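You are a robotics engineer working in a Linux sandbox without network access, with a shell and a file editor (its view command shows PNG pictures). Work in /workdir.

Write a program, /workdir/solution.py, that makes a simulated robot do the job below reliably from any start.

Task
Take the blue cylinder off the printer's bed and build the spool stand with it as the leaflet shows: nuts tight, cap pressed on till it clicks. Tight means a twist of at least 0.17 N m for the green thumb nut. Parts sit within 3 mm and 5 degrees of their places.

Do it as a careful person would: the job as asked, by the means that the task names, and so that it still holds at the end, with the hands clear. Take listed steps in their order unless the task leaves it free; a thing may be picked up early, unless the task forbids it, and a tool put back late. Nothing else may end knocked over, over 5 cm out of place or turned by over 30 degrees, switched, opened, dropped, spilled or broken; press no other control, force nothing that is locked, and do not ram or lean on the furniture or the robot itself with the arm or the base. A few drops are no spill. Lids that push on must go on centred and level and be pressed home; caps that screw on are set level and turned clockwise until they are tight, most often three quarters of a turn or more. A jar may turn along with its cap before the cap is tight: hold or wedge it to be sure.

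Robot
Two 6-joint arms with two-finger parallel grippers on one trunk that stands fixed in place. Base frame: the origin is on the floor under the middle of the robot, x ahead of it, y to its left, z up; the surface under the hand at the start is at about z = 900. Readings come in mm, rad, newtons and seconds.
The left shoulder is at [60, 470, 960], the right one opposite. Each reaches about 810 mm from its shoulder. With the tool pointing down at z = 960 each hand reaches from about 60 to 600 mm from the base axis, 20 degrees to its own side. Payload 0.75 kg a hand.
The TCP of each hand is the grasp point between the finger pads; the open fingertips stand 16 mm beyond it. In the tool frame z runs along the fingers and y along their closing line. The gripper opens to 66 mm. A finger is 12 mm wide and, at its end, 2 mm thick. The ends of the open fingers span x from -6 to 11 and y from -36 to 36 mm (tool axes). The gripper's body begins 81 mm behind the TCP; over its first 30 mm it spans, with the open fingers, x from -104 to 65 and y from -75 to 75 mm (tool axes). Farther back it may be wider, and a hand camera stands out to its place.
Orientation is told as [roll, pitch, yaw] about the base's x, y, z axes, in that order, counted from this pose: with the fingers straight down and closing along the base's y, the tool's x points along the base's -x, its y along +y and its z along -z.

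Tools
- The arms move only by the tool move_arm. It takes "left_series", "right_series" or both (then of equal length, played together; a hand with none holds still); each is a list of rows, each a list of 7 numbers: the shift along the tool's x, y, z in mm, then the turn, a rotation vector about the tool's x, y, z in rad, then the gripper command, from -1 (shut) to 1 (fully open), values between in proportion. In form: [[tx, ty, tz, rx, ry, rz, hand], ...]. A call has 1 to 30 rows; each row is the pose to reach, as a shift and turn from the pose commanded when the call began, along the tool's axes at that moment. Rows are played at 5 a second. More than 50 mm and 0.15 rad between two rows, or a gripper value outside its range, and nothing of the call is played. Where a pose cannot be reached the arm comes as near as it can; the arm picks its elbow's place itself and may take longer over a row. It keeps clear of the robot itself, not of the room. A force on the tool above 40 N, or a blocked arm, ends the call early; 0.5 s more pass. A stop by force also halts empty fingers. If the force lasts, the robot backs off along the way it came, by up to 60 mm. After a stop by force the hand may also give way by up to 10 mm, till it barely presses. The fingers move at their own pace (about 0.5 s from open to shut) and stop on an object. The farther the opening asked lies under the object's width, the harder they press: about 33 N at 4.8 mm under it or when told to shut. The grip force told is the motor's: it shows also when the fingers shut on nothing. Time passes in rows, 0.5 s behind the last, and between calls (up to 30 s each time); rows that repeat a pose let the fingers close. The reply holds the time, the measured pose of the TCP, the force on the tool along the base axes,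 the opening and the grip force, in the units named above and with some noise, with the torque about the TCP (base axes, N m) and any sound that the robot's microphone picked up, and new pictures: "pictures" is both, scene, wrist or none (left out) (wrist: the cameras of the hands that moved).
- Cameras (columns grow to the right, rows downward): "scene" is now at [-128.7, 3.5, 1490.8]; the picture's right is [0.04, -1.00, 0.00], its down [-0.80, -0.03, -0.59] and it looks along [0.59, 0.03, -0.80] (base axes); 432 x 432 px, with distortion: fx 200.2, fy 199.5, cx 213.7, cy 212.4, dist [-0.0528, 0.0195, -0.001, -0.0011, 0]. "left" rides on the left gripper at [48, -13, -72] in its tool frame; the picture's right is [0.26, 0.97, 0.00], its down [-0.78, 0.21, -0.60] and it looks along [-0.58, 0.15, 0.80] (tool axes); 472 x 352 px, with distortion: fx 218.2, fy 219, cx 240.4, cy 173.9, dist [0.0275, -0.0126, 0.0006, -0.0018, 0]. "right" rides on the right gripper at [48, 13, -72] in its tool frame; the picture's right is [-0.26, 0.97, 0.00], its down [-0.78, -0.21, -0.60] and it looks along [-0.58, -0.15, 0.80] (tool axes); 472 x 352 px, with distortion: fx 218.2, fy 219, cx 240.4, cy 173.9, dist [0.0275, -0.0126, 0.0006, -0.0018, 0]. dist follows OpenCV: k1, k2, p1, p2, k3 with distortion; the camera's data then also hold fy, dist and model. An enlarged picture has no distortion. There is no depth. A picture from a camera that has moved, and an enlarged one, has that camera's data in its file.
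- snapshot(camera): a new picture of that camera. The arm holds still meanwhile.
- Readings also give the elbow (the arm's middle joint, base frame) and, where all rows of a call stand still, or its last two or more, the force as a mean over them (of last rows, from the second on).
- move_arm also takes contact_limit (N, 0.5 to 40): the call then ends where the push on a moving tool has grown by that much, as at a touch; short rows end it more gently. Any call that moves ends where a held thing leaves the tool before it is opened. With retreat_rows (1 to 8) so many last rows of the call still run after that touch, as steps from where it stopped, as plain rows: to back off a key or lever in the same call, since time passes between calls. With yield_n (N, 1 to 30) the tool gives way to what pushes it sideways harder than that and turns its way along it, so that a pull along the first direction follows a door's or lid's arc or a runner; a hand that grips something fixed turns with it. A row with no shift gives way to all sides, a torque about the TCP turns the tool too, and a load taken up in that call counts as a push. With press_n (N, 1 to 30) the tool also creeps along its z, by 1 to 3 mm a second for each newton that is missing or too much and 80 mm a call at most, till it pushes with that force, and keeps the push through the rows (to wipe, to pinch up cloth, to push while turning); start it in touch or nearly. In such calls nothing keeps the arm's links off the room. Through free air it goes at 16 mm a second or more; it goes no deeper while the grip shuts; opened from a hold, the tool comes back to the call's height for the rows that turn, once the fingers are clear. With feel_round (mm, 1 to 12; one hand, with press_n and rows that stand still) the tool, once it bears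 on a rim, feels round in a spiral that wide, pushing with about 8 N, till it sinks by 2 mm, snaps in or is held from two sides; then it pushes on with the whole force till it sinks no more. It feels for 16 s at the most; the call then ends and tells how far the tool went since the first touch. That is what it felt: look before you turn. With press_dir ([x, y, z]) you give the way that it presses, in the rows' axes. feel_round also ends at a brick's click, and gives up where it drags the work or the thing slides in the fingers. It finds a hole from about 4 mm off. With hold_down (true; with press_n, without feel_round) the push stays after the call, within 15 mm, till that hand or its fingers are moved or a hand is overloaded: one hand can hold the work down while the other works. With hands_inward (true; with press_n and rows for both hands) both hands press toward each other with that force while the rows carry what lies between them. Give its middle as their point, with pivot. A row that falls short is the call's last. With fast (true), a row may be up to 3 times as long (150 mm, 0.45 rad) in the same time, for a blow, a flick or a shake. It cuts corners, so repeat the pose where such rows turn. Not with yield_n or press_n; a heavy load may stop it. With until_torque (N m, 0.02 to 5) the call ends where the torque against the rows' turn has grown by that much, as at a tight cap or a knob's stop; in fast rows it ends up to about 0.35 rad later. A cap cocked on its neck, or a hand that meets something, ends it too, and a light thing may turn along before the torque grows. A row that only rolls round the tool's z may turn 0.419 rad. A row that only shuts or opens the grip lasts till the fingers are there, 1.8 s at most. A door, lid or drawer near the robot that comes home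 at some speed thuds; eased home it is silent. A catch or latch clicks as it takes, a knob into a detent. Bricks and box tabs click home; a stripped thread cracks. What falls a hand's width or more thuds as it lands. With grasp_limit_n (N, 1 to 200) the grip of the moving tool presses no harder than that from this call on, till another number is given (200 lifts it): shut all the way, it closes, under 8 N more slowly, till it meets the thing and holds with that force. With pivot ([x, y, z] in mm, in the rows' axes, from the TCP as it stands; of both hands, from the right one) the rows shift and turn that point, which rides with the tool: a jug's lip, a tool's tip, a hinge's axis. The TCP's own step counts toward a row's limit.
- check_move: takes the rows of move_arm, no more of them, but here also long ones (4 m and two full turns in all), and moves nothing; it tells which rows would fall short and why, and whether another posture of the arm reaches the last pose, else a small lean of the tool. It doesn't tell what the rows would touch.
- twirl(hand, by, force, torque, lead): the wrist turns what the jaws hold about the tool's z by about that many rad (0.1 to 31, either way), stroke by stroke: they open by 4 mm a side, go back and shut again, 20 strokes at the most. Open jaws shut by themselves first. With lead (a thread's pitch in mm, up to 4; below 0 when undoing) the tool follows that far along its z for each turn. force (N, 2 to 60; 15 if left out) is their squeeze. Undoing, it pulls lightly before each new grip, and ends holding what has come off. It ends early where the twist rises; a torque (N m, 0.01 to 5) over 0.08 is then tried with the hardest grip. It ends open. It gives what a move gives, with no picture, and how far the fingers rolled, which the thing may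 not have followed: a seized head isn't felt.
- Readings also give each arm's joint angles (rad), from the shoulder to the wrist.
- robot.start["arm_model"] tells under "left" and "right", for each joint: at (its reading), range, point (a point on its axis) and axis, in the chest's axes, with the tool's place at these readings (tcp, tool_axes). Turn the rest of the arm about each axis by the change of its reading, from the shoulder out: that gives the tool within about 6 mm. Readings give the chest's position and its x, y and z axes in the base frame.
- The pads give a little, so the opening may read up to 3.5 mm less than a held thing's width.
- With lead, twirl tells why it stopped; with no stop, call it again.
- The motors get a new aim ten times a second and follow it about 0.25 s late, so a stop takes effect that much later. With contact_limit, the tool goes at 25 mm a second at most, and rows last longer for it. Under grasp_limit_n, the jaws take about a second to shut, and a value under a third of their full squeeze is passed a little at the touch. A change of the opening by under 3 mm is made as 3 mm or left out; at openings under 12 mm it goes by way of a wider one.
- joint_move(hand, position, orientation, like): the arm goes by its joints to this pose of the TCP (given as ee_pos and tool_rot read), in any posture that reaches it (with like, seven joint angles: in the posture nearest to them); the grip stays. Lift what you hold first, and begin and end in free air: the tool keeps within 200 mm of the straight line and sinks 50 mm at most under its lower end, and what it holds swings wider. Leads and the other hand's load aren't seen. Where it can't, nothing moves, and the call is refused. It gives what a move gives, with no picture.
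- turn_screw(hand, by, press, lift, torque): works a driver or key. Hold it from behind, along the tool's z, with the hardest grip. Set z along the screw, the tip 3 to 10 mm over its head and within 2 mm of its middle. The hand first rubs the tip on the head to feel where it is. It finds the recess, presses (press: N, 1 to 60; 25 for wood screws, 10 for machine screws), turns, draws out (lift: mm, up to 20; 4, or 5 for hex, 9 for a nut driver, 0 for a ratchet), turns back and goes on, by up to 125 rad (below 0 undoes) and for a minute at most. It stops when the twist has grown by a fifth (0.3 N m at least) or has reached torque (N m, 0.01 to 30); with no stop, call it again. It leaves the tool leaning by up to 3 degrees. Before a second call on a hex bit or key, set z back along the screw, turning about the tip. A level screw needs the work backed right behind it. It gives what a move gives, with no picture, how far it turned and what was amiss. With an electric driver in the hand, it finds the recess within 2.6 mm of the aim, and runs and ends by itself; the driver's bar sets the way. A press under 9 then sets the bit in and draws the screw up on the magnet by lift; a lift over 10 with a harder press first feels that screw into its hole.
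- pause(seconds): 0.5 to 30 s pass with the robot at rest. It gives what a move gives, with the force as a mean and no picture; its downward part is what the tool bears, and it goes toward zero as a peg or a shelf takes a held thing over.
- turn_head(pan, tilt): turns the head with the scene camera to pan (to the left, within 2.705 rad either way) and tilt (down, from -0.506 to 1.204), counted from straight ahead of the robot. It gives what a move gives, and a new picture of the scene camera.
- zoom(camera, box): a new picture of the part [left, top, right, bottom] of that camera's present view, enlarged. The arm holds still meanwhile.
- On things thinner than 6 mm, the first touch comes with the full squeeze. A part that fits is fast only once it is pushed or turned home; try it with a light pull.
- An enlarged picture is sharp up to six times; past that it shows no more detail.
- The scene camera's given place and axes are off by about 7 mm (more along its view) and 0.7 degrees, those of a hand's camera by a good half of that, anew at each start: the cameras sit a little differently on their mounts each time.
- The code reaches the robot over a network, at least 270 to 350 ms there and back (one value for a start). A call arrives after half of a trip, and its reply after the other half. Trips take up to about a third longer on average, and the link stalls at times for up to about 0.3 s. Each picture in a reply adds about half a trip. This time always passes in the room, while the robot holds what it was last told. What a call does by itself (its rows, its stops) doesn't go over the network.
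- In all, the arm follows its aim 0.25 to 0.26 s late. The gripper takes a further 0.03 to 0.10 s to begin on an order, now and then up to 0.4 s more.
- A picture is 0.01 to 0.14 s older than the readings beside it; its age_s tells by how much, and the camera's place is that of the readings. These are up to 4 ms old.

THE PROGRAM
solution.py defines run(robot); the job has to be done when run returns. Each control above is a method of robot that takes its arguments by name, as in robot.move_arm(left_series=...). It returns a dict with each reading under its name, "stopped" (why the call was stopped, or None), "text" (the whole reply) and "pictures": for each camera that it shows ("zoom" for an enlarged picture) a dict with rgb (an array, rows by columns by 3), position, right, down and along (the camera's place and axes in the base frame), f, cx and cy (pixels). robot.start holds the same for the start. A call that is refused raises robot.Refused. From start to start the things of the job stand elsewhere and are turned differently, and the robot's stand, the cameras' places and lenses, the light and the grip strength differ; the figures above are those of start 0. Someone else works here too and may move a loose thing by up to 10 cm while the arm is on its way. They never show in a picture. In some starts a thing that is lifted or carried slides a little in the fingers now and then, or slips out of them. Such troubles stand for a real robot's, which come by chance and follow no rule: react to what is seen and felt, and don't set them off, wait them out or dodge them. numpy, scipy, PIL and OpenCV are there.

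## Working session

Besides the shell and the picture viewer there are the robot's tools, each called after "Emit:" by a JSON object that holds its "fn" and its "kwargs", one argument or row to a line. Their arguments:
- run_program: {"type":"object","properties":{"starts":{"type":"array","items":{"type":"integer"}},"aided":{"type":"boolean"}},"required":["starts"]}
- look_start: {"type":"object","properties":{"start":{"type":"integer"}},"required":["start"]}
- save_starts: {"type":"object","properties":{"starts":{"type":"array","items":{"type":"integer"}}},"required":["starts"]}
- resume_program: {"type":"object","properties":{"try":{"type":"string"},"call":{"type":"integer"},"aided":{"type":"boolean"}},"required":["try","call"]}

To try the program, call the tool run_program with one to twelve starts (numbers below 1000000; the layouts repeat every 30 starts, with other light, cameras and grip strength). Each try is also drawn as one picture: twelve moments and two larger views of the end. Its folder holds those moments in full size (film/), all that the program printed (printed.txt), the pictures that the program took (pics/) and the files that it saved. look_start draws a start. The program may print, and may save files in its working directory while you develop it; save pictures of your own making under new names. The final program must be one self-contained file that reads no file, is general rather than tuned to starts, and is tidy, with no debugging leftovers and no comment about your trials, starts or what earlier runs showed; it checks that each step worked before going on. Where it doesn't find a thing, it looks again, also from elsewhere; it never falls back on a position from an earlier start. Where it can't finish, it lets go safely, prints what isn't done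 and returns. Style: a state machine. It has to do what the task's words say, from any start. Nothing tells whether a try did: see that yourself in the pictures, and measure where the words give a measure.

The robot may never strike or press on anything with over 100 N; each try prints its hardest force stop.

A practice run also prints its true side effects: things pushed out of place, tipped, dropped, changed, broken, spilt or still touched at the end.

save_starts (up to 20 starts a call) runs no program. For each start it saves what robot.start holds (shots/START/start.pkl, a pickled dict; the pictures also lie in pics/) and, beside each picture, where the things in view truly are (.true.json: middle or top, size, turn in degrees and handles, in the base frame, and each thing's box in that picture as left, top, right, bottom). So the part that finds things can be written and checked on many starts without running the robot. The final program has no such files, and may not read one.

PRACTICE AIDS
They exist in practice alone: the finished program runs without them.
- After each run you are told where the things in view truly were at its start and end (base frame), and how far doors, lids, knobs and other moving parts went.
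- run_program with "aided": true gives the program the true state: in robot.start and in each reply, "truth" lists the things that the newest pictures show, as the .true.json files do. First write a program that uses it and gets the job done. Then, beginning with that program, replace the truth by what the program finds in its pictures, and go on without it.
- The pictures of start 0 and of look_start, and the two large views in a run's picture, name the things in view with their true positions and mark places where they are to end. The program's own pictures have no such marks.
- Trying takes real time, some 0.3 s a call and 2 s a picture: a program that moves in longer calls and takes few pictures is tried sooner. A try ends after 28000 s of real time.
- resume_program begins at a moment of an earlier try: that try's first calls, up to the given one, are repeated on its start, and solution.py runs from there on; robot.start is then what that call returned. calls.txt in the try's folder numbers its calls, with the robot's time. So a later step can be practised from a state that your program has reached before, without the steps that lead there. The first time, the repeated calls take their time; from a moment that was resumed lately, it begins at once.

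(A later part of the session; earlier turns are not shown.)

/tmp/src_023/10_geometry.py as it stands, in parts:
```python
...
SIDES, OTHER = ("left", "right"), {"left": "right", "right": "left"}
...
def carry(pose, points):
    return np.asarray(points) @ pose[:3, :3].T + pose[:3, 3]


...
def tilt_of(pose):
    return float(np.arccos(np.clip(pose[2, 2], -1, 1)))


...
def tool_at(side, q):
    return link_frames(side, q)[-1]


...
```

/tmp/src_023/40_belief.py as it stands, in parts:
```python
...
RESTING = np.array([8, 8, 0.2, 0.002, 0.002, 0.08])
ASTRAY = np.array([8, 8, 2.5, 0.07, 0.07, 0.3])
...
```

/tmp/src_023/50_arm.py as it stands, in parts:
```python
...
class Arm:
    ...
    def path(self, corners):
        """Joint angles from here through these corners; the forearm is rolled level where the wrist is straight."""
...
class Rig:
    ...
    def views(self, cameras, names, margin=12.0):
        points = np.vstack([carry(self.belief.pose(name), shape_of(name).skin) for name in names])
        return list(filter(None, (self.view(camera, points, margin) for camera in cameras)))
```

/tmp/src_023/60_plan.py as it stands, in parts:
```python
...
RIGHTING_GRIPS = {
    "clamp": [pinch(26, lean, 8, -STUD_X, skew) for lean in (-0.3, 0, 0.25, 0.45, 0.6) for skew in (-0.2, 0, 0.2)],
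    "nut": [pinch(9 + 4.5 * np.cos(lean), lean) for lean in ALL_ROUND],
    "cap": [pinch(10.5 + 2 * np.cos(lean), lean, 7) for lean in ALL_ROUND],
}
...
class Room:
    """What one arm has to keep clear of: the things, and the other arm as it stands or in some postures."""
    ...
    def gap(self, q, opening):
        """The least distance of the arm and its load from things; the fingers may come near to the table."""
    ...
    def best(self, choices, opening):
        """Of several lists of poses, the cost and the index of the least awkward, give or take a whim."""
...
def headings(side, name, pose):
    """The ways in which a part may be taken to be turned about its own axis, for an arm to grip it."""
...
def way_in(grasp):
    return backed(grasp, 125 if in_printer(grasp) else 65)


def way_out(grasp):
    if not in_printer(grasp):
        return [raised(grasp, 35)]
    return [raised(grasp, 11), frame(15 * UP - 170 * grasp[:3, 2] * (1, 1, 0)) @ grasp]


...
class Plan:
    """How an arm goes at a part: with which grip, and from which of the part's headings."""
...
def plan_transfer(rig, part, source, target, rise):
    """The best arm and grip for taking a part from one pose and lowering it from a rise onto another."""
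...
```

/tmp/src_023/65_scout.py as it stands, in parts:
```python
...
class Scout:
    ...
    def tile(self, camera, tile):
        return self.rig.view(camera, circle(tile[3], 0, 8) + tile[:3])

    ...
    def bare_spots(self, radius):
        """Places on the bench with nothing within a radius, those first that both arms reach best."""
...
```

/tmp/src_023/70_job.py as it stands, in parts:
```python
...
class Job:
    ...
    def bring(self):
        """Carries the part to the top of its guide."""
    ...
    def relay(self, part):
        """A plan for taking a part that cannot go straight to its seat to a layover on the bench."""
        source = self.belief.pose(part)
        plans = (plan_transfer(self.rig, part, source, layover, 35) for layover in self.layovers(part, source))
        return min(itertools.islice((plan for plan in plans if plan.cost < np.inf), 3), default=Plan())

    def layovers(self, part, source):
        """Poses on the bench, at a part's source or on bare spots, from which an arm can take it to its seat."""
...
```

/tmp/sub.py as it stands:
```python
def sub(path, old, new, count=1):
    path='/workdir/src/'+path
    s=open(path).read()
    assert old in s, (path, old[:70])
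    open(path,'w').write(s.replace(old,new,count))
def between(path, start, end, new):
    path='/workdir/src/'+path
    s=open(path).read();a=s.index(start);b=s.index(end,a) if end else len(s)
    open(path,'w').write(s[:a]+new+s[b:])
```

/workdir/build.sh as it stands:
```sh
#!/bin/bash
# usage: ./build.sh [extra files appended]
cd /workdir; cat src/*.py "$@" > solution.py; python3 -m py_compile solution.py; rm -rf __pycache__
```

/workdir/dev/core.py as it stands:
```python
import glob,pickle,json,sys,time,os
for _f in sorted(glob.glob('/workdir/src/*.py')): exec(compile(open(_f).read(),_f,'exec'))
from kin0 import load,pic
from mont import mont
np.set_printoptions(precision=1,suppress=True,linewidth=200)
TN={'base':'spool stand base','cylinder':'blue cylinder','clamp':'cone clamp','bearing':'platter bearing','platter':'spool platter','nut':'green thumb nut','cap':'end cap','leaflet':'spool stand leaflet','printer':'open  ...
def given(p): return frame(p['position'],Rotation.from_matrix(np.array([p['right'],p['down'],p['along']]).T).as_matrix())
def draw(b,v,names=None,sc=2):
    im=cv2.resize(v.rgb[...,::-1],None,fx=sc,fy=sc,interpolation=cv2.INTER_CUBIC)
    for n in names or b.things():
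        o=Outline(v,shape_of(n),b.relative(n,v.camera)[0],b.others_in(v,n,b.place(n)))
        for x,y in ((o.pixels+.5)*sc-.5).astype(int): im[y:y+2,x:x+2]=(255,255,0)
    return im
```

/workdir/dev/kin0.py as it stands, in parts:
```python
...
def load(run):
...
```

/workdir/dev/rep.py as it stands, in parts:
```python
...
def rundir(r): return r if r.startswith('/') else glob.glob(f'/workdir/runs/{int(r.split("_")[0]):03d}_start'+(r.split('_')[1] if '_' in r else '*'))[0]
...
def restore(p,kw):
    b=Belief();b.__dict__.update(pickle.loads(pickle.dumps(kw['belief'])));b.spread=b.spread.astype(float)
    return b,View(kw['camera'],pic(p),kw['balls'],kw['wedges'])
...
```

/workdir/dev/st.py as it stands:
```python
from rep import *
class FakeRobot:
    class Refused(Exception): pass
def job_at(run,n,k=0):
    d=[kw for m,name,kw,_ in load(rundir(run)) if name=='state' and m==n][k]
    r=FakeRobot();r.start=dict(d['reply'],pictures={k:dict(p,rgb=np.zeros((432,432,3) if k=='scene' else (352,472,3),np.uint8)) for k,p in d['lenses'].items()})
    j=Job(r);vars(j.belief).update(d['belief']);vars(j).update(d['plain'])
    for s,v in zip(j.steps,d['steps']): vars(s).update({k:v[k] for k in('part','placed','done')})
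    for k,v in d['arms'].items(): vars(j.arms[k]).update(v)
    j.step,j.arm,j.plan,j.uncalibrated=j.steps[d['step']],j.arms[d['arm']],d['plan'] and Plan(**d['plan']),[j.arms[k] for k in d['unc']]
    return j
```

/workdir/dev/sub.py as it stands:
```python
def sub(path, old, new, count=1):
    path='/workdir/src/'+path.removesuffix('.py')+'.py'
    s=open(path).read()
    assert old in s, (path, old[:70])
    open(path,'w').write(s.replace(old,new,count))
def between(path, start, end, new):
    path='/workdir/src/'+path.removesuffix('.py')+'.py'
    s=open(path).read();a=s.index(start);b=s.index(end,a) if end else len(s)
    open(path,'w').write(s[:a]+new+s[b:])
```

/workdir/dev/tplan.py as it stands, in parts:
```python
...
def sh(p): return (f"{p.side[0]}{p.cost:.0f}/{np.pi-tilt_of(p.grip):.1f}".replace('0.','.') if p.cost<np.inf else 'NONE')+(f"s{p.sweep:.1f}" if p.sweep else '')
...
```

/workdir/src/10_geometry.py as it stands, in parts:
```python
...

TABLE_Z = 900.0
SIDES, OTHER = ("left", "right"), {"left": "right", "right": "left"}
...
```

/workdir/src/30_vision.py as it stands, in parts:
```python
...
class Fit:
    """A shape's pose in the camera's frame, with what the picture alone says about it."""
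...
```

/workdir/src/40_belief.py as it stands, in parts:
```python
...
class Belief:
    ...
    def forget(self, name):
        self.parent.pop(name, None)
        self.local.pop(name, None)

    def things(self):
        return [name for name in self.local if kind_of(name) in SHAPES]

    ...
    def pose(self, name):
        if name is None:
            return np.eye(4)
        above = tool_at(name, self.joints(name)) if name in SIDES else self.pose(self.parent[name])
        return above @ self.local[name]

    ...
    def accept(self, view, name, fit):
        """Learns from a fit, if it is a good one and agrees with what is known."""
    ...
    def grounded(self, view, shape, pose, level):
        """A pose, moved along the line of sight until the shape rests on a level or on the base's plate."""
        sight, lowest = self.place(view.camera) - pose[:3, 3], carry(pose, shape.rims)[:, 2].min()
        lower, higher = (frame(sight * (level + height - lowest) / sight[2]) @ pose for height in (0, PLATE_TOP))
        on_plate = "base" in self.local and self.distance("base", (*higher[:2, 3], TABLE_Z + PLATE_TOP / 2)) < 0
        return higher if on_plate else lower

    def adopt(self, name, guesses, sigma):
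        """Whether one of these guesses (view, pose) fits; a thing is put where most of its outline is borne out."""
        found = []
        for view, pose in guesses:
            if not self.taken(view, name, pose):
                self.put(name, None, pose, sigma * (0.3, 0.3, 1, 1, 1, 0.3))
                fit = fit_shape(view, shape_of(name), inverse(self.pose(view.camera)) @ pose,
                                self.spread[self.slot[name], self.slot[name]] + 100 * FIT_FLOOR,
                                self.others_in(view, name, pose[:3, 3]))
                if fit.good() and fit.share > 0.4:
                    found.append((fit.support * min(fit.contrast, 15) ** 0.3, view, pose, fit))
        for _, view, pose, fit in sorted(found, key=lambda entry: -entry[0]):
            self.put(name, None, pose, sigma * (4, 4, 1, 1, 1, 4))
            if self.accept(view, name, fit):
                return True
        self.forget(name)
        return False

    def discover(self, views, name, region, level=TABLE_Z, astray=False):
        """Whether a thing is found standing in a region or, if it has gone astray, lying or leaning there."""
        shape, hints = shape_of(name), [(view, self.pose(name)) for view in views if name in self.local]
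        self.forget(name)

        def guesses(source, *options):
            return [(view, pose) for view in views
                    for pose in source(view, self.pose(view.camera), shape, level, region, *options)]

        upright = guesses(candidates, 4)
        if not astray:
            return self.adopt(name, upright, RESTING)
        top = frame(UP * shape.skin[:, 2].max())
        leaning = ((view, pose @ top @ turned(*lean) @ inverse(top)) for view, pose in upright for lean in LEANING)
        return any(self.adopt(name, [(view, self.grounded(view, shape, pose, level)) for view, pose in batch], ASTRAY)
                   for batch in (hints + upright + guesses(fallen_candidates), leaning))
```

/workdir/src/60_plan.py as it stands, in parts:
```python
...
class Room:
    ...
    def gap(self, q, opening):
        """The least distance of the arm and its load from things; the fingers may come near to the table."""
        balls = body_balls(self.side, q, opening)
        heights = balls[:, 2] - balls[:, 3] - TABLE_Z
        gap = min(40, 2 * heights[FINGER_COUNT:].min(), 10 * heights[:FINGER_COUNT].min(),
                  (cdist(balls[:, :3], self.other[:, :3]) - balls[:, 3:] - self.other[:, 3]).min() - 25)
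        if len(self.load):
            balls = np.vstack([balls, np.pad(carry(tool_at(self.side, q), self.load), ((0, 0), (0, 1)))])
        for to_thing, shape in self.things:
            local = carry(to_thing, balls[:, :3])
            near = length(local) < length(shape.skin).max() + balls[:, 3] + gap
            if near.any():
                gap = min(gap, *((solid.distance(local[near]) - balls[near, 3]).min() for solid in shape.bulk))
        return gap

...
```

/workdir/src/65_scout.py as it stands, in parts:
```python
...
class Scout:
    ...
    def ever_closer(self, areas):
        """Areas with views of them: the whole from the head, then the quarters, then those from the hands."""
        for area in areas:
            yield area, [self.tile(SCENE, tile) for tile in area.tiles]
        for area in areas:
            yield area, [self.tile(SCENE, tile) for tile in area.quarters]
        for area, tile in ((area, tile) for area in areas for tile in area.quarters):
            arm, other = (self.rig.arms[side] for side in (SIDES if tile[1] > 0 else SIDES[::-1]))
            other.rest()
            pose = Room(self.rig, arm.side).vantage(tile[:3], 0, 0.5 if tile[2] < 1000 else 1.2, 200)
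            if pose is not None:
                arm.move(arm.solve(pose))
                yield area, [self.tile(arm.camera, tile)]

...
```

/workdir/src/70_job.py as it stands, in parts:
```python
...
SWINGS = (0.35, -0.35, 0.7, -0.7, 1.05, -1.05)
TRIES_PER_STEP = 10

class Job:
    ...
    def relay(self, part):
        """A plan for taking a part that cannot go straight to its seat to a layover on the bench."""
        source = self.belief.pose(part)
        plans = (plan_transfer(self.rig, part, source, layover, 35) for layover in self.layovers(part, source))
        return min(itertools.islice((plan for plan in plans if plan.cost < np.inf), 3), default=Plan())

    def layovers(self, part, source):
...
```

```bash
cd /workdir/dev && cat > /tmp/t.py <<'E'
import sys;sys.path.insert(0,'/workdir/dev')
from st import *
from tplan import sh
for run in('23_26','23_27','23_0','23_5'):
    LL=load(rundir(run));V=views(run)
    L=[(n,kw['state'],kw['step']) for n,name,kw,_ in LL if name=='state']
    i=[i for i,(n,s,k) in enumerate(L) if s=='choose' and k==6 and L[i+1][1]=='recover']
    if not i: print(run,'none');continue
    n=L[i[0]][0];k=[s for m,s,_ in L[:i[0]+1] if m==n];j=job_at(rundir(run),n,len(k)-1);b=j.belief
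    m=min(x for x in V if x>n);v=restore(*V[m])[1];j.scout.tile=lambda *a:v
    P=b.pose('cap');print(run,n,m,P[:3,3],np.degrees(tilt_of(P)),len(j.scout.bare_spots(41)))
    t=time.time();lay=list(itertools.islice(j.layovers('cap',P),200));print(' layovers',len(lay),time.time()-t)
    t=time.time();print(' ',sh(j.relay('cap')),time.time()-t)
    for side in SIDES:
        room=Room(j.rig,side,ignore=['cap',OTHER[side]])
        print('  ',side,[round(room.best([(g,way_in(g),way_out(g)[-1]) for g in (p@grip for p in headings(side,'cap',P))],62)[0],1) for grip in RIGHTING_GRIPS['cap']])
E
python3 /tmp/t.py 2>&1 | sed 's/np.float64//g'
```

```text
23_26 303 304 [331.7 165.1 895.5] 0.38321237028824306 13
 layovers 126 33.63016104698181
  NONE 48.59941840171814
   left [inf, inf, inf, inf, inf, inf, inf, inf, inf, inf]
   right [inf, inf, inf, inf, inf, inf, inf, inf, inf, inf]
23_27 287 288 [342.9 278.  896.6] 0.6568602787285399 13
 layovers 122 29.45844554901123
  NONE 39.598143577575684
   left [inf, inf, inf, inf, inf, inf, inf, inf, inf, inf]
   right [inf, inf, inf, inf, inf, inf, inf, inf, inf, inf]
23_0 307 308 [334.1 138.9 896.3] 0.23236598273964706 14
 layovers 135 33.8578143119812
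  NONE 56.23761487007141
   left [inf, inf, inf, inf, inf, inf, inf, inf, inf, inf]
   right [inf, inf, inf, inf, inf, inf, inf, inf, inf, inf]
23_5 370 371 [290.8 -65.9 896.1] 0.40057886736800796 15
 layovers 142 38.25286364555359
  NONE 73.32649397850037
   left [inf, inf, inf, inf, inf, inf, inf, inf, inf, inf]
   right [inf, inf, inf, inf, inf, inf, inf, inf, inf, inf]
```

```bash
cd /workdir && awk '/DROP cap/{f=1} f' runs/023_start26/trace.txt | cut -c1-170 | head -30; sed -n 1,97p dev/tail.py | cut -c1-220
```

```text
 295  581.8 DROP cap 4 [ 385.4   89.7 1094. ] [(330, 163, 910, 0)]
 295  581.8 SETBACK x
 295  581.8 STATE recover cap pressed on  real772
 296  583.1   grip r 10.0 -> 10.1 0.1
 297  585.0   go r [ 366.7   54.7 1124.7] miss[ 0.3  0.3 -0.5] dq[-1  1  1  2 -3 -1] F[ 9 14  4] Tz0.0 o10.1
 298  591.8   go r [ 264.5 -660.5 1116.7] miss[ 1.3 -0.5 -0. ] dq[ 1  3 -3  1 -2  4] F[ 2 -3  0] Tz0.02 o10.1
 299  592.9 STATE choose cap pressed on  real780
 299  592.9 STATE search cap pressed on  real780
 302  592.9   see s cap ok q1.00 s1.00 c28 e[ 0.9  2.  -2.8] tilt1/0
 303  592.9   see s cap ok q1.00 s1.00 c26 e[ 1.7  2.2 -4. ] tilt0/0
 303  592.9 STATE choose cap pressed on  real791
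 304  592.9 SETBACK no arm can get at the part
 304  592.9 STATE recover cap pressed on  real980
 304  592.9 STATE choose cap pressed on  real980
 304  592.9 STATE search cap pressed on  real980
 307  592.9   see s cap ok q1.00 s1.00 c28 e[ 1.   2.1 -2.8] tilt1/0
 308  592.9   see s cap ok q0.99 s1.00 c26 e[ 1.3  2.1 -3.5] tilt1/0
 308  592.9 STATE choose cap pressed on  real1003
 309  592.9 SETBACK no arm can get at the part
 309  592.9 STATE recover cap pressed on  real1221
 309  592.9 STATE choose cap pressed on  real1221
 309  592.9 STATE search cap pressed on  real1221
 312  592.9   see s cap ok q1.00 s1.00 c28 e[ 1.   2.1 -2.8] tilt1/0
 313  592.9   see s cap ok q1.00 s1.00 c26 e[ 1.1  2.  -3.1] tilt1/0
 313  592.9 STATE choose cap pressed on  real1249
 314  592.9 SETBACK no arm can get at the part
 314  592.9 STATE recover cap pressed on  real1491
 314  592.9 STATE choose cap pressed on  real1491
 314  592.9 STATE search cap pressed on  real1491
 317  592.9   see s cap ok q1.00 s1.00 c28 e[ 0.9  2.1 -2.8] tilt1/0


# ======== DEV TAIL
import pickle, traceback, time, sys
np.set_printoptions(precision=1, suppress=True, linewidth=220)
TN={'base':'spool stand base','cylinder':'blue cylinder','clamp':'cone clamp','bearing':'platter bearing','platter':'spool platter','nut':'green thumb nut','cap':'end cap'}
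MID={'base':31.5,'cylinder':68,'clamp':25,'bearing':6,'platter':26,'nut':7.5,'cap':10.5}
TRACE=open('trace.txt','w')
class Log:
    def __init__(s,robot):
        s.r=robot;s.start=robot.start;s.Refused=robot.Refused;s.f=open('log.pkl','wb');s.n=0;s.truth=[];s.t=0;s.put('start',{},robot.start)
    def put(s,name,kw,r):
        d={k:v for k,v in r.items() if k!='pictures'}
        d['pictures']={c:{k:v for k,v in p.items() if k!='rgb'} for c,p in r.get('pictures',{}).items()}
        pickle.dump((s.n,name,kw,d),s.f);s.f.flush()
        if r.get('truth'): s.truth=r['truth']
        s.t=r.get('time_s',s.t)
    def __getattr__(s,name):
        def f(**kw):
            s.n+=1
            r=getattr(s.r,name)(**kw);s.put(name,kw,r)
            if name!='zoom':
                extra=[l for l in r['text'].split('\n') if l and not l.startswith(('left_','right_','time_s','chest','head pan','truth'))]
                extra=[l for l in extra if not l.startswith('stops so far') and 'mean over' not in l and 'joints allow a turn' not in l]
                extra=[l.replace('; the commanded pose is now the measured one','') for l in extra]
                if extra: T('   TEXT',' | '.join(extra)[:300])
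            return r
        return f
def T(*a):
    print(f'{LOG.n:4d} {LOG.t:6.1f}',*a,file=TRACE);TRACE.flush()
def truth_of(name):
    b=JOB.belief
    if kind_of(name) not in TN or name not in b.local: return ''
    c=carry(b.pose(name),(0,0,MID[kind_of(name)]))
    ts=[t for t in LOG.truth if t['name']==TN[kind_of(name)]]
    if not ts: return ''
    t=min(ts,key=lambda t:length(c-t['centre']))
    return f" e{c-t['centre']} tilt{np.degrees(tilt_of(b.pose(name))):.0f}/{t.get('tilt')}"
def wrap(cls,name,after):
    old=getattr(cls,name)
    def new(self,*a,**k):
        r=old(self,*a,**k);after(self,r,*a,**k);return r
    new.__name__=name
    setattr(cls,name,new)
def snap(b): return dict(parent=dict(b.parent),local=dict(b.local),slot=dict(b.slot),spread=b.spread.astype(np.float32),read=dict(b.read),zero={k:v.copy() for k,v in b.zero.items()})
wrap(Belief,'accept',lambda s,r,view,name,fit:T(f"  see {view.camera[:1]} {name} {'ok' if r else 'NO'} q{fit.quality:.2f} s{fit.share:.2f} c{fit.contrast:.0f}"+truth_of(name)))
wrap(Rig,'view',lambda s,r,*a,**k:r and LOG.put('view',dict(camera=r.camera,balls=r.balls,wedges=r.wedges,belief=snap(s.belief)),{}))
def _fol(s,r,path,*a,**k):
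    g=tool_at(s.side,path[-1]);p=tool_at(s.side,s.joints)
    T(f"  go {s.side[0]} {g[:3,3]} miss{p[:3,3]-g[:3,3]} dq{((s.joints-path[-1])*1000).round().astype(int)} F{s.reading('ft_force').round().astype(int)} Tz{s.reading('wrist_torque')[2]} o{s.opening}")
    LOG.put('cmd',dict(side=s.side,command=s.command,read=s.belief.read[s.side],goal=path[-1]-s.belief.zero[s.side],free=k.get('push') is None),{})
wrap(Arm,'follow',_fol)
wrap(Arm,'open_to',lambda s,r,o:T(f"  grip {s.side[0]} {o} -> {s.opening} {s.reading('gripper_force')}"))
def dump(job,name):
    d=dict(state=name,n=LOG.n,belief=snap(job.belief),steps=[dict(vars(s)) for s in job.steps],step=job.steps.index(job.step),arm=job.arm.side,plan=job.plan and dict(vars(job.plan)),
      arms={k:{a:v for a,v in vars(arm).items() if a not in('rig','belief')} for k,arm in job.arms.items()},unc=[a.side for a in job.uncalibrated],
      plain={k:v for k,v in vars(job).items() if isinstance(v,(int,float,str,np.integer,np.ndarray))},heard=job.rig.clicked,
      reply={k:v for k,v in job.rig.reply.items() if k not in('pictures','truth')},lenses={c:{k:v for k,v in p.items() if k!='rgb'} for c,p in LOG.start['pictures'].items()})
    d['belief']['spread']=job.belief.spread
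    LOG.put('state',d,{})
def _state(name):
    old=getattr(Job,name)
    def new(self,*a):
        t=self.plan;dump(self,name)
        T('STATE',name,self.step.words,f"{t.side} {t.part} cost{t.cost:.1f} lean{np.pi-tilt_of(t.grip):.2f} h{t.grip[2,3]:.0f} hd{t.heading} sw{t.sweep:.2f}" if name in('take','spin','inspect') else '',f'real{time.time()
        try: return old(self,*a)
        except Setback as e:
            T('SETBACK',e);print(f'[{LOG.n}]',end=' ');raise
    new.__name__=name
    setattr(Job,name,new)
for _n in 'survey choose search calibrate take bring fit check steady spin tighten press inspect set_aside recover finish right'.split():
    if hasattr(Job,_n): _state(_n)
def nuts(): return [(t['centre'][2],t['yaw']) for t in LOG.truth if 'stand base' in t['name'] or 'nut' in t['name'] and length(t['centre']-JOB.belief.place(JOB.step.part))<30]
wrap(Job,'see_nut',lambda s,r:T(f'  gap {r[0]:.2f} {np.degrees(r[1]):.1f}',nuts()))
wrap(Job,'see_cap',lambda s,r:T(f'  capgap {r:.2f} tilt {tilt_of(s.belief.pose("cap")):.3f} clicked {s.rig.clicked}',[(t['centre'][2],t.get('tilt')) for t in LOG.truth if t['name']=='end cap']))
wrap(Job,'twist',lambda s,r:T(f'  twist {r:.2f}'))
wrap(Job,'lower',lambda s,r:T(f'  lowered {r:.1f} of {s.step.lands}'))
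BLOB=None;T0=time.time()
def run(robot):
    global LOG,JOB
    LOG=Log(robot);t0=time.process_time()
    try:
        if BLOB:
            import base64,zlib
            d=pickle.loads(zlib.decompress(base64.b64decode(BLOB)));LOG.n=d['n']
            LOG.start=dict(d['reply'],pictures={k:dict(p,rgb=np.zeros((432,432,3) if k=='scene' else (352,472,3),np.uint8)) for k,p in d['lenses'].items()})
            JOB=j=Job(LOG);vars(j.belief).update(d['belief']);vars(j).update(d['plain']);j.rig.clicked=bool(d['heard'])
            for s,v in zip(j.steps,d['steps']): vars(s).update({k:v[k] for k in('part','placed','done')})
            for k,v in d['arms'].items(): vars(j.arms[k]).update(v)
            j.step,j.arm,j.plan,j.uncalibrated=j.steps[d['step']],j.arms[d['arm']],d['plan'] and Plan(**d['plan']),[j.arms[k] for k in d['unc']]
            j.survey=getattr(j,d['state'])
        else: JOB=Job(LOG)
        JOB.run()
    except Exception:
        print(traceback.format_exc()[-700:]);T(traceback.format_exc())
    T('zero',{k:(v*1000).round() for k,v in JOB.belief.zero.items()})
    print('calls',LOG.n,'cpu',round(time.process_time()-t0),'real',round(time.time()-T0))
```

```bash
cd /workdir && python3 - <<'E'
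import sys;sys.path.insert(0,'dev')
from sub import *
sub('40_belief','''"""Whether one of these guesses (view, pose) fits; a thing is put where most of its outline is borne out."""''','''"""Puts a thing at that guess (view, pose) where most of its outline is borne out; gives the view or None."""''')
sub('40_belief','''            if self.accept(view, name, fit):
                return True
        self.forget(name)
        return False
''','''            if self.accept(view, name, fit):
                return view
        self.forget(name)
        return None
''')
sub('40_belief','''            return self.adopt(name, upright, RESTING)''','''            return bool(self.adopt(name, upright, RESTING))''')
between('40_belief','        return any(self.adopt(name, [(view',None,'''        for batch in (hints + upright + guesses(fallen_candidates), leaning):
            if best := self.adopt(name, [(view, self.grounded(view, shape, pose, level)) for view, pose in batch], ASTRAY):
                self.local[name] = self.grounded(best, shape, self.pose(name), level)
                return True
        return False


''')
sub('70_job','''        source = self.belief.pose(part)
        plans =''','''        source = self.belief.pose(part)
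        if plan_transfer(self.rig, part, source, source, 35).cost == np.inf:
            return Plan()
        plans =''')
E
cd dev; cat > troute.py <<'E'
"""replays the carry routes of logged runs: min x of the load, rows, max height"""
from st import *
import collections
R=collections.defaultdict(list)
for r in sorted(glob.glob('/workdir/runs/022_start*')):
    LL=load(r);L=[(n,kw['state'],kw['step']) for n,name,kw,_ in LL if name=='state']
    for i,(n,s,k) in enumerate(L):
        if s!='bring' or L[i+1][1]!='fit': continue
        j=job_at(r,n,sum(m==n for m,_,_ in L[:i]));got=[]
        j.arm.follow=lambda path,*a,**k:got.append(path)
        t=time.time();j.bring();t=time.time()-t;a=j.arm
        P=np.array([(tool_at(a.side,q)@j.belief.local[a.held])[:3,3] for q in got[-1]])
        room=Room(j.rig,a.side,ignore=[a.held])
        R[j.step.kind].append((P[:,0].min(),min(P[0,0],P[-1,0]),len(P),P[:,2].max(),(P[:,0]<290).sum(),t,min(room.gap(q,a.opening) for q in got[-1])))
for k,v in R.items():
    v=np.array(v);print(k,'minx',v[:,0].astype(int),'ends',int(v[:,1].min()),'rows',v[:,2].mean().round(),'z',v[:,3].mean().round(),'near',(v[:,4].sum()/v[:,2].sum()).round(2),'t',v[:,5].max().round(1),'gap',v[:,6].min().round())
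E
python3 troute.py
```

```text
cylinder minx [417 428 367 506 454 423 408 434 407 484 410 397] ends 367 rows 12.0 z 1008.0 near 0.0 t 0.1 gap 36.0
clamp minx [305 417 309 314 412 269 253 306 350 298 402 223 311] ends 365 rows 25.0 z 1103.0 near 0.04 t 0.6 gap 28.0
nut minx [339 418 426 311 273 326 355 318 331 217 251 285 280 406 301 456 323 310 341 348 307 412 292 370] ends 273 rows 13.0 z 1009.0 near 0.07 t 1.8 gap 21.0
bearing minx [218 200 278 287 206 316 243 348 360 393 304 215] ends 304 rows 22.0 z 1119.0 near 0.21 t 0.5 gap 25.0
platter minx [292 163 310 390 421 297 290 293 239 409 319 382] ends 319 rows 18.0 z 1108.0 near 0.07 t 0.7 gap 27.0
cap minx [416 316 338 393 345 310 289 208 385 345 222 329] ends 289 rows 18.0 z 1118.0 near 0.12 t 0.4 gap 17.0
```

```bash
cd /workdir && python3 - <<'E'
import sys;sys.path.insert(0,'dev')
from sub import *
sub('60_plan','''        """The least distance of the arm and its load from things; the fingers may come near to the table."""''','''        """The least distance of the arm and its load from things.

        The fingers may come near to the table; a load that nears the bench's edge counts as a little too near.
        """''')
sub('60_plan','''            balls = np.vstack([balls, np.pad(carry(tool_at(self.side, q), self.load), ((0, 0), (0, 1)))])
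''','''            load = carry(tool_at(self.side, q), self.load)
            gap = min(gap, 19 + (load[:, 0].mean() - BENCH_EDGE) / 12)
            balls = np.vstack([balls, np.pad(load, ((0, 0), (0, 1)))])
''')
sub('10_geometry','TABLE_Z = 900.0','TABLE_Z, BENCH_EDGE = 900.0, 245.0')
E
cd dev; python3 troute.py
```

```text
cylinder minx [417 428 367 506 454 423 408 434 407 484 410 397] ends 367 rows 12.0 z 1008.0 near 0.0 t 0.1 gap 36.0
clamp minx [378 417 309 314 412 307 352 335 350 352 402 410 354] ends 365 rows 25.0 z 1109.0 near 0.0 t 1.0 gap 31.0
nut minx [339 418 426 351 292 237 355 318 331 301 288 336 313 406 360 456 323 347 341 348 341 412 321 370] ends 288 rows 13.0 z 1016.0 near 0.03 t 2.1 gap 23.0
bearing minx [285 288 314 362 358 316 303 348 360 393 304 342] ends 304 rows 18.0 z 1106.0 near 0.01 t 1.0 gap 25.0
platter minx [297 392 358 390 319 422 336 293 283 409 319 382] ends 336 rows 18.0 z 1117.0 near 0.0 t 0.9 gap 27.0
cap minx [416 316 338 322 345 310 289 315 385 345 292 329] ends 289 rows 16.0 z 1109.0 near 0.01 t 0.6 gap 20.0
```

```bash
cd /workdir && grep -B9 NUTPLACED runs/023_start3/trace.txt runs/023_start5/trace.txt -h | grep -E "nut|NUT" | cut -c1-150; cat runs/02[02]_start*/trace.txt | awk '/STATE/{s=$4} s=="check" && /see . nut/ {print $4,$7,$8}' | sort | awk '{k=$1=="s"?"s":"h"; a[k" "$2]=a[k" "$2]" "substr($3,3)} END{for(k in a) print k, substr(a[k],1,260)}'
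```

```text
 298  629.0 STATE check first nut tight  real910
 300  629.0   see s nut b ok q0.76 s0.50 c24 e[-4.2  4.   0.1] tilt0/0
 300  629.0   see l nut b ok q0.88 s0.93 c24 e[-4.2  4.1  0.2] tilt0/0
 300  629.0 NUTPLACED [(398, -44, 921, 0), (413, -58, 959, 0)]
 357  734.5   see s nut b NO q0.14 s0.84 c14 e[-7.   5.1 -6.8] tilt0/32
 357  734.5   see r nut b NO q0.00 s0.00 c0 e[-7.   5.1 -6.8] tilt0/32
 357  734.5   see s nut a ok q0.93 s0.73 c38 e[-4.6  4.3  0.7] tilt0/0
 357  734.5   see r nut a ok q0.95 s0.79 c33 e[-4.1  4.1  0.3] tilt1/0
 357  734.5 NUTPLACED [(417, -182, 959, 0), (416, -59, 966, 32)]
 210  457.3   see s nut a NO q0.00 s0.00 c0 e[ 3.9 -2.4  0.2] tilt0/0
 210  457.3   see r nut a ok q0.83 s0.98 c21 e[ 4.2 -2.2 -0.3] tilt0/0
 210  457.3   see s nut a NO q0.00 s0.00 c0 e[ 4.2 -2.2 -0.3] tilt0/0
 210  457.3   see r nut a ok q0.81 s0.98 c21 e[ 4.2 -2.2 -0.3] tilt0/0
 210  457.3 NUTPLACED [(416, 46, 959, 0), (293, -241, 907, 0)]
 256  540.1   see s nut a ok q0.95 s0.85 c32 e[ 4.  -2.6 -0.4] tilt1/0
 256  540.1   see r nut a NO q0.00 s0.00 c0 e[ 4.  -2.6 -0.4] tilt1/0
 256  540.1   see s nut b ok q0.94 s0.75 c24 e[ 1.1 -2.1  0. ] tilt1/0
 256  540.1   see r nut b ok q0.93 s0.78 c31 e[ 1.2 -2.1 -0.1] tilt1/0
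 256  540.1 NUTPLACED [(416, 46, 959, 0), (409, -78, 959, 0)]
s NO  .00 .00 .00 .00 .00
h ok  .56 .63 .65 .69 .69 .71 .71 .71 .72 .72 .73 .73 .74 .75 .76 .77 .77 .78 .78 .79 .79 .80 .81 .81 .81 .81 .81 .81 .82 .82 .83 .83 .84 .84 .85 .85 .86 .86 .86 .86 .86 .87 .87 .87 .87 .87 .88 .88 .88 .89 .89 .89 .89 .90 .90 .90 .91 .91 .92 .92 .92 .94 .94 .94 .94
s ok  .78 .78 .79 .79 .79 .79 .81 .81 .81 .82 .82 .82 .82 .82 .83 .83 .83 .83 .83 .84 .84 .84 .84 .84 .85 .85 .85 .85 .85 .85 .85 .85 .85 .85 .86 .86 .86 .86 .86 .86 .86 .86 .86 .86 .86 .87 .87 .87 .87 .87 .87 .87 .87 .87 .87 .87 .87 .87 .87 .88 .88 .88 .88 .88 .88
h NO  .00 .00 .00 .00 .00 .00 .00 .00 .00 .00 .00 .00 .00 .00 .00 .00 .00 .00 .00 .00 .00 .00 .00 .00 .00 .00 .00 .00 .00 .00 .00 .00 .00 .00 .00 .00 .00 .00 .00 .00 .00 .00 .00 .00 .00 .00 .00 .00 .00 .31
```

```bash
cd /workdir && awk '$1>=300 && $1<=358' runs/023_start3/trace.txt | grep -E "STATE|SETB|DROP|nut b|TEXT" | cut -c1-150 | head -40; for s in 3 5; do echo == $s; grep -E "STATE|SETB|DROP" runs/023_start$s/trace.txt | grep -v choose | awk '$1>100 && $1<300' | cut -c1-100 | awk '{printf "%s %s %s %s|", $1,$3=="STATE"?"":$3,$4,($3=="STATE"?"":$5" "$6" "$7" "$8" "$9" "$10)}'; echo; done
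```

```text
 300  629.0   see s nut b ok q0.76 s0.50 c24 e[-4.2  4.   0.1] tilt0/0
 300  629.0   see l nut b ok q0.88 s0.93 c24 e[-4.2  4.1  0.2] tilt0/0
 300  629.0 STATE choose first nut tight  real914
 302  636.3 STATE take second nut tight right nut a cost2.1 lean0.40 h20 hd3 sw0.00 real920
 306  641.6 SETBACK the part is no longer where it was
 306  641.6 STATE recover second nut tight  real929
 310  653.8 STATE choose second nut tight  real937
 310  653.8 STATE search second nut tight  real937
 314  653.8 STATE choose second nut tight  real953
 314  653.8 STATE take second nut tight right nut a cost12.0 lean0.40 h20 hd17 sw0.00 real954
 323  676.2 STATE bring second nut tight  real973
 326  682.7 DROP nut 5 [ 358.4  -71.5 1007.5] [(330, -54, 907, 0), (416, -59, 966, 32)]
 326  682.7 SETBACK x
 326  682.7 STATE recover second nut tight  real978
 330  693.9 STATE choose second nut tight  real986
 330  693.9 STATE search second nut tight  real986
 334  693.9 STATE choose second nut tight  real1000
 334  693.9 STATE take second nut tight right nut a cost3.2 lean0.40 h20 hd11 sw0.00 real1002
 343  715.0 STATE bring second nut tight  real1019
 344  720.4 STATE fit second nut tight  real1024
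 346  720.4   see r nut b NO q0.16 s0.38 c4 e[-7.1  5.1 -6.8] tilt0/32
 346  720.4   see s nut b NO q0.13 s0.84 c11 e[-7.1  5.1 -6.8] tilt0/32
 350  724.6   see r nut b NO q0.00 s0.00 c0 e[-7.1  5.1 -6.8] tilt0/32
 350  724.6   see s nut b NO q0.12 s0.84 c12 e[-7.1  5.1 -6.8] tilt0/32
 355  734.5 STATE check second nut tight  real1045
 357  734.5   see s nut b NO q0.14 s0.84 c14 e[-7.   5.1 -6.8] tilt0/32
 357  734.5   see r nut b NO q0.00 s0.00 c0 e[-7.   5.1 -6.8] tilt0/32
 357  734.5 STATE choose second nut tight  real1048
 357  734.5 STATE take bearing on the shaft right bearing cost3.6 lean0.40 h20 hd0 sw0.00 real1049
== 3
101  bring |102  fit |115  check |119  take |127  bring |130 DROP nut 4 [ 403.6 -48.6 1014.9] [(554,|130 SETBACK x      |130  recover |134  check |135 SETBACK the part is not on the stand|135  recover |135  search |140  take |147 SETBACK the part is no longer where it|147  recover |152  take |160 SETBACK the part is no longer where it|160  recover |165  take |171 SETBACK the part is no longer where it|171  recover |176  search |181  take |187 SETBACK the part is no longer where it|187  recover |192  search |197  take |211  bring |211  set_aside |219  search |226  take |235  bring |237  fit |252  check |254 SETBACK the part is not on the stand|254  recover |259  search |263  take |271 SETBACK the part is no longer where it|271  recover |275  take |285  bring |286  fit |298  check |
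== 5
104  take |114  bring |117 DROP nut 5 [ 418.3 43.6 1008.1] [(453,|117 SETBACK x      |117  recover |121  check |122 SETBACK the part has not gone down to|122  recover |122  take |128 SETBACK the part is no longer where it|128  recover |133  take |143 SETBACK the part is no longer where it|143  recover |147  take |153 SETBACK the part is no longer where it|153  recover |158  take |168  bring |168  set_aside |176  search |182  take |190  bring |191  fit |208  check |210  take |220  bring |223 DROP nut 4 [ 297.6 -229.1 1022.9] [(416,|223 SETBACK x      |223  recover |227  search |231  take |240  bring |241  fit |254  check |256  take |264  bring |267 DROP bearing 2 [ 289.4 -214.7 1039. ]|267 SETBACK x      |267  recover |271  search |275  take |283  bring |284  fit |299  check |
```

```bash
cd /workdir && python3 - <<'E'
import sys;sys.path.insert(0,'dev')
from sub import *
sub('65_scout','''then the quarters, then those from the hands."""''','''then the quarters, then those from either hand."""''')
sub('65_scout','''        for area, tile in ((area, tile) for area in areas for tile in area.quarters):
            arm, other = (self.rig.arms[side] for side in (SIDES if tile[1] > 0 else SIDES[::-1]))
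''','''        for sign, area, tile in ((sign, area, tile) for sign in (1, -1) for area in areas for tile in area.quarters):
            arm, other = (self.rig.arms[side] for side in (SIDES if sign * tile[1] > 0 else SIDES[::-1]))
''')
sub('70_job','TRIES_PER_STEP = 10','TRIES_PER_STEP = 12')
E
./build.sh && python3 dev/lint.py; ./build.sh dev/tail.py; cp -r src /tmp/src_024
```

```text
attr? self SIGHT_STEPS 473
long 855 123
```

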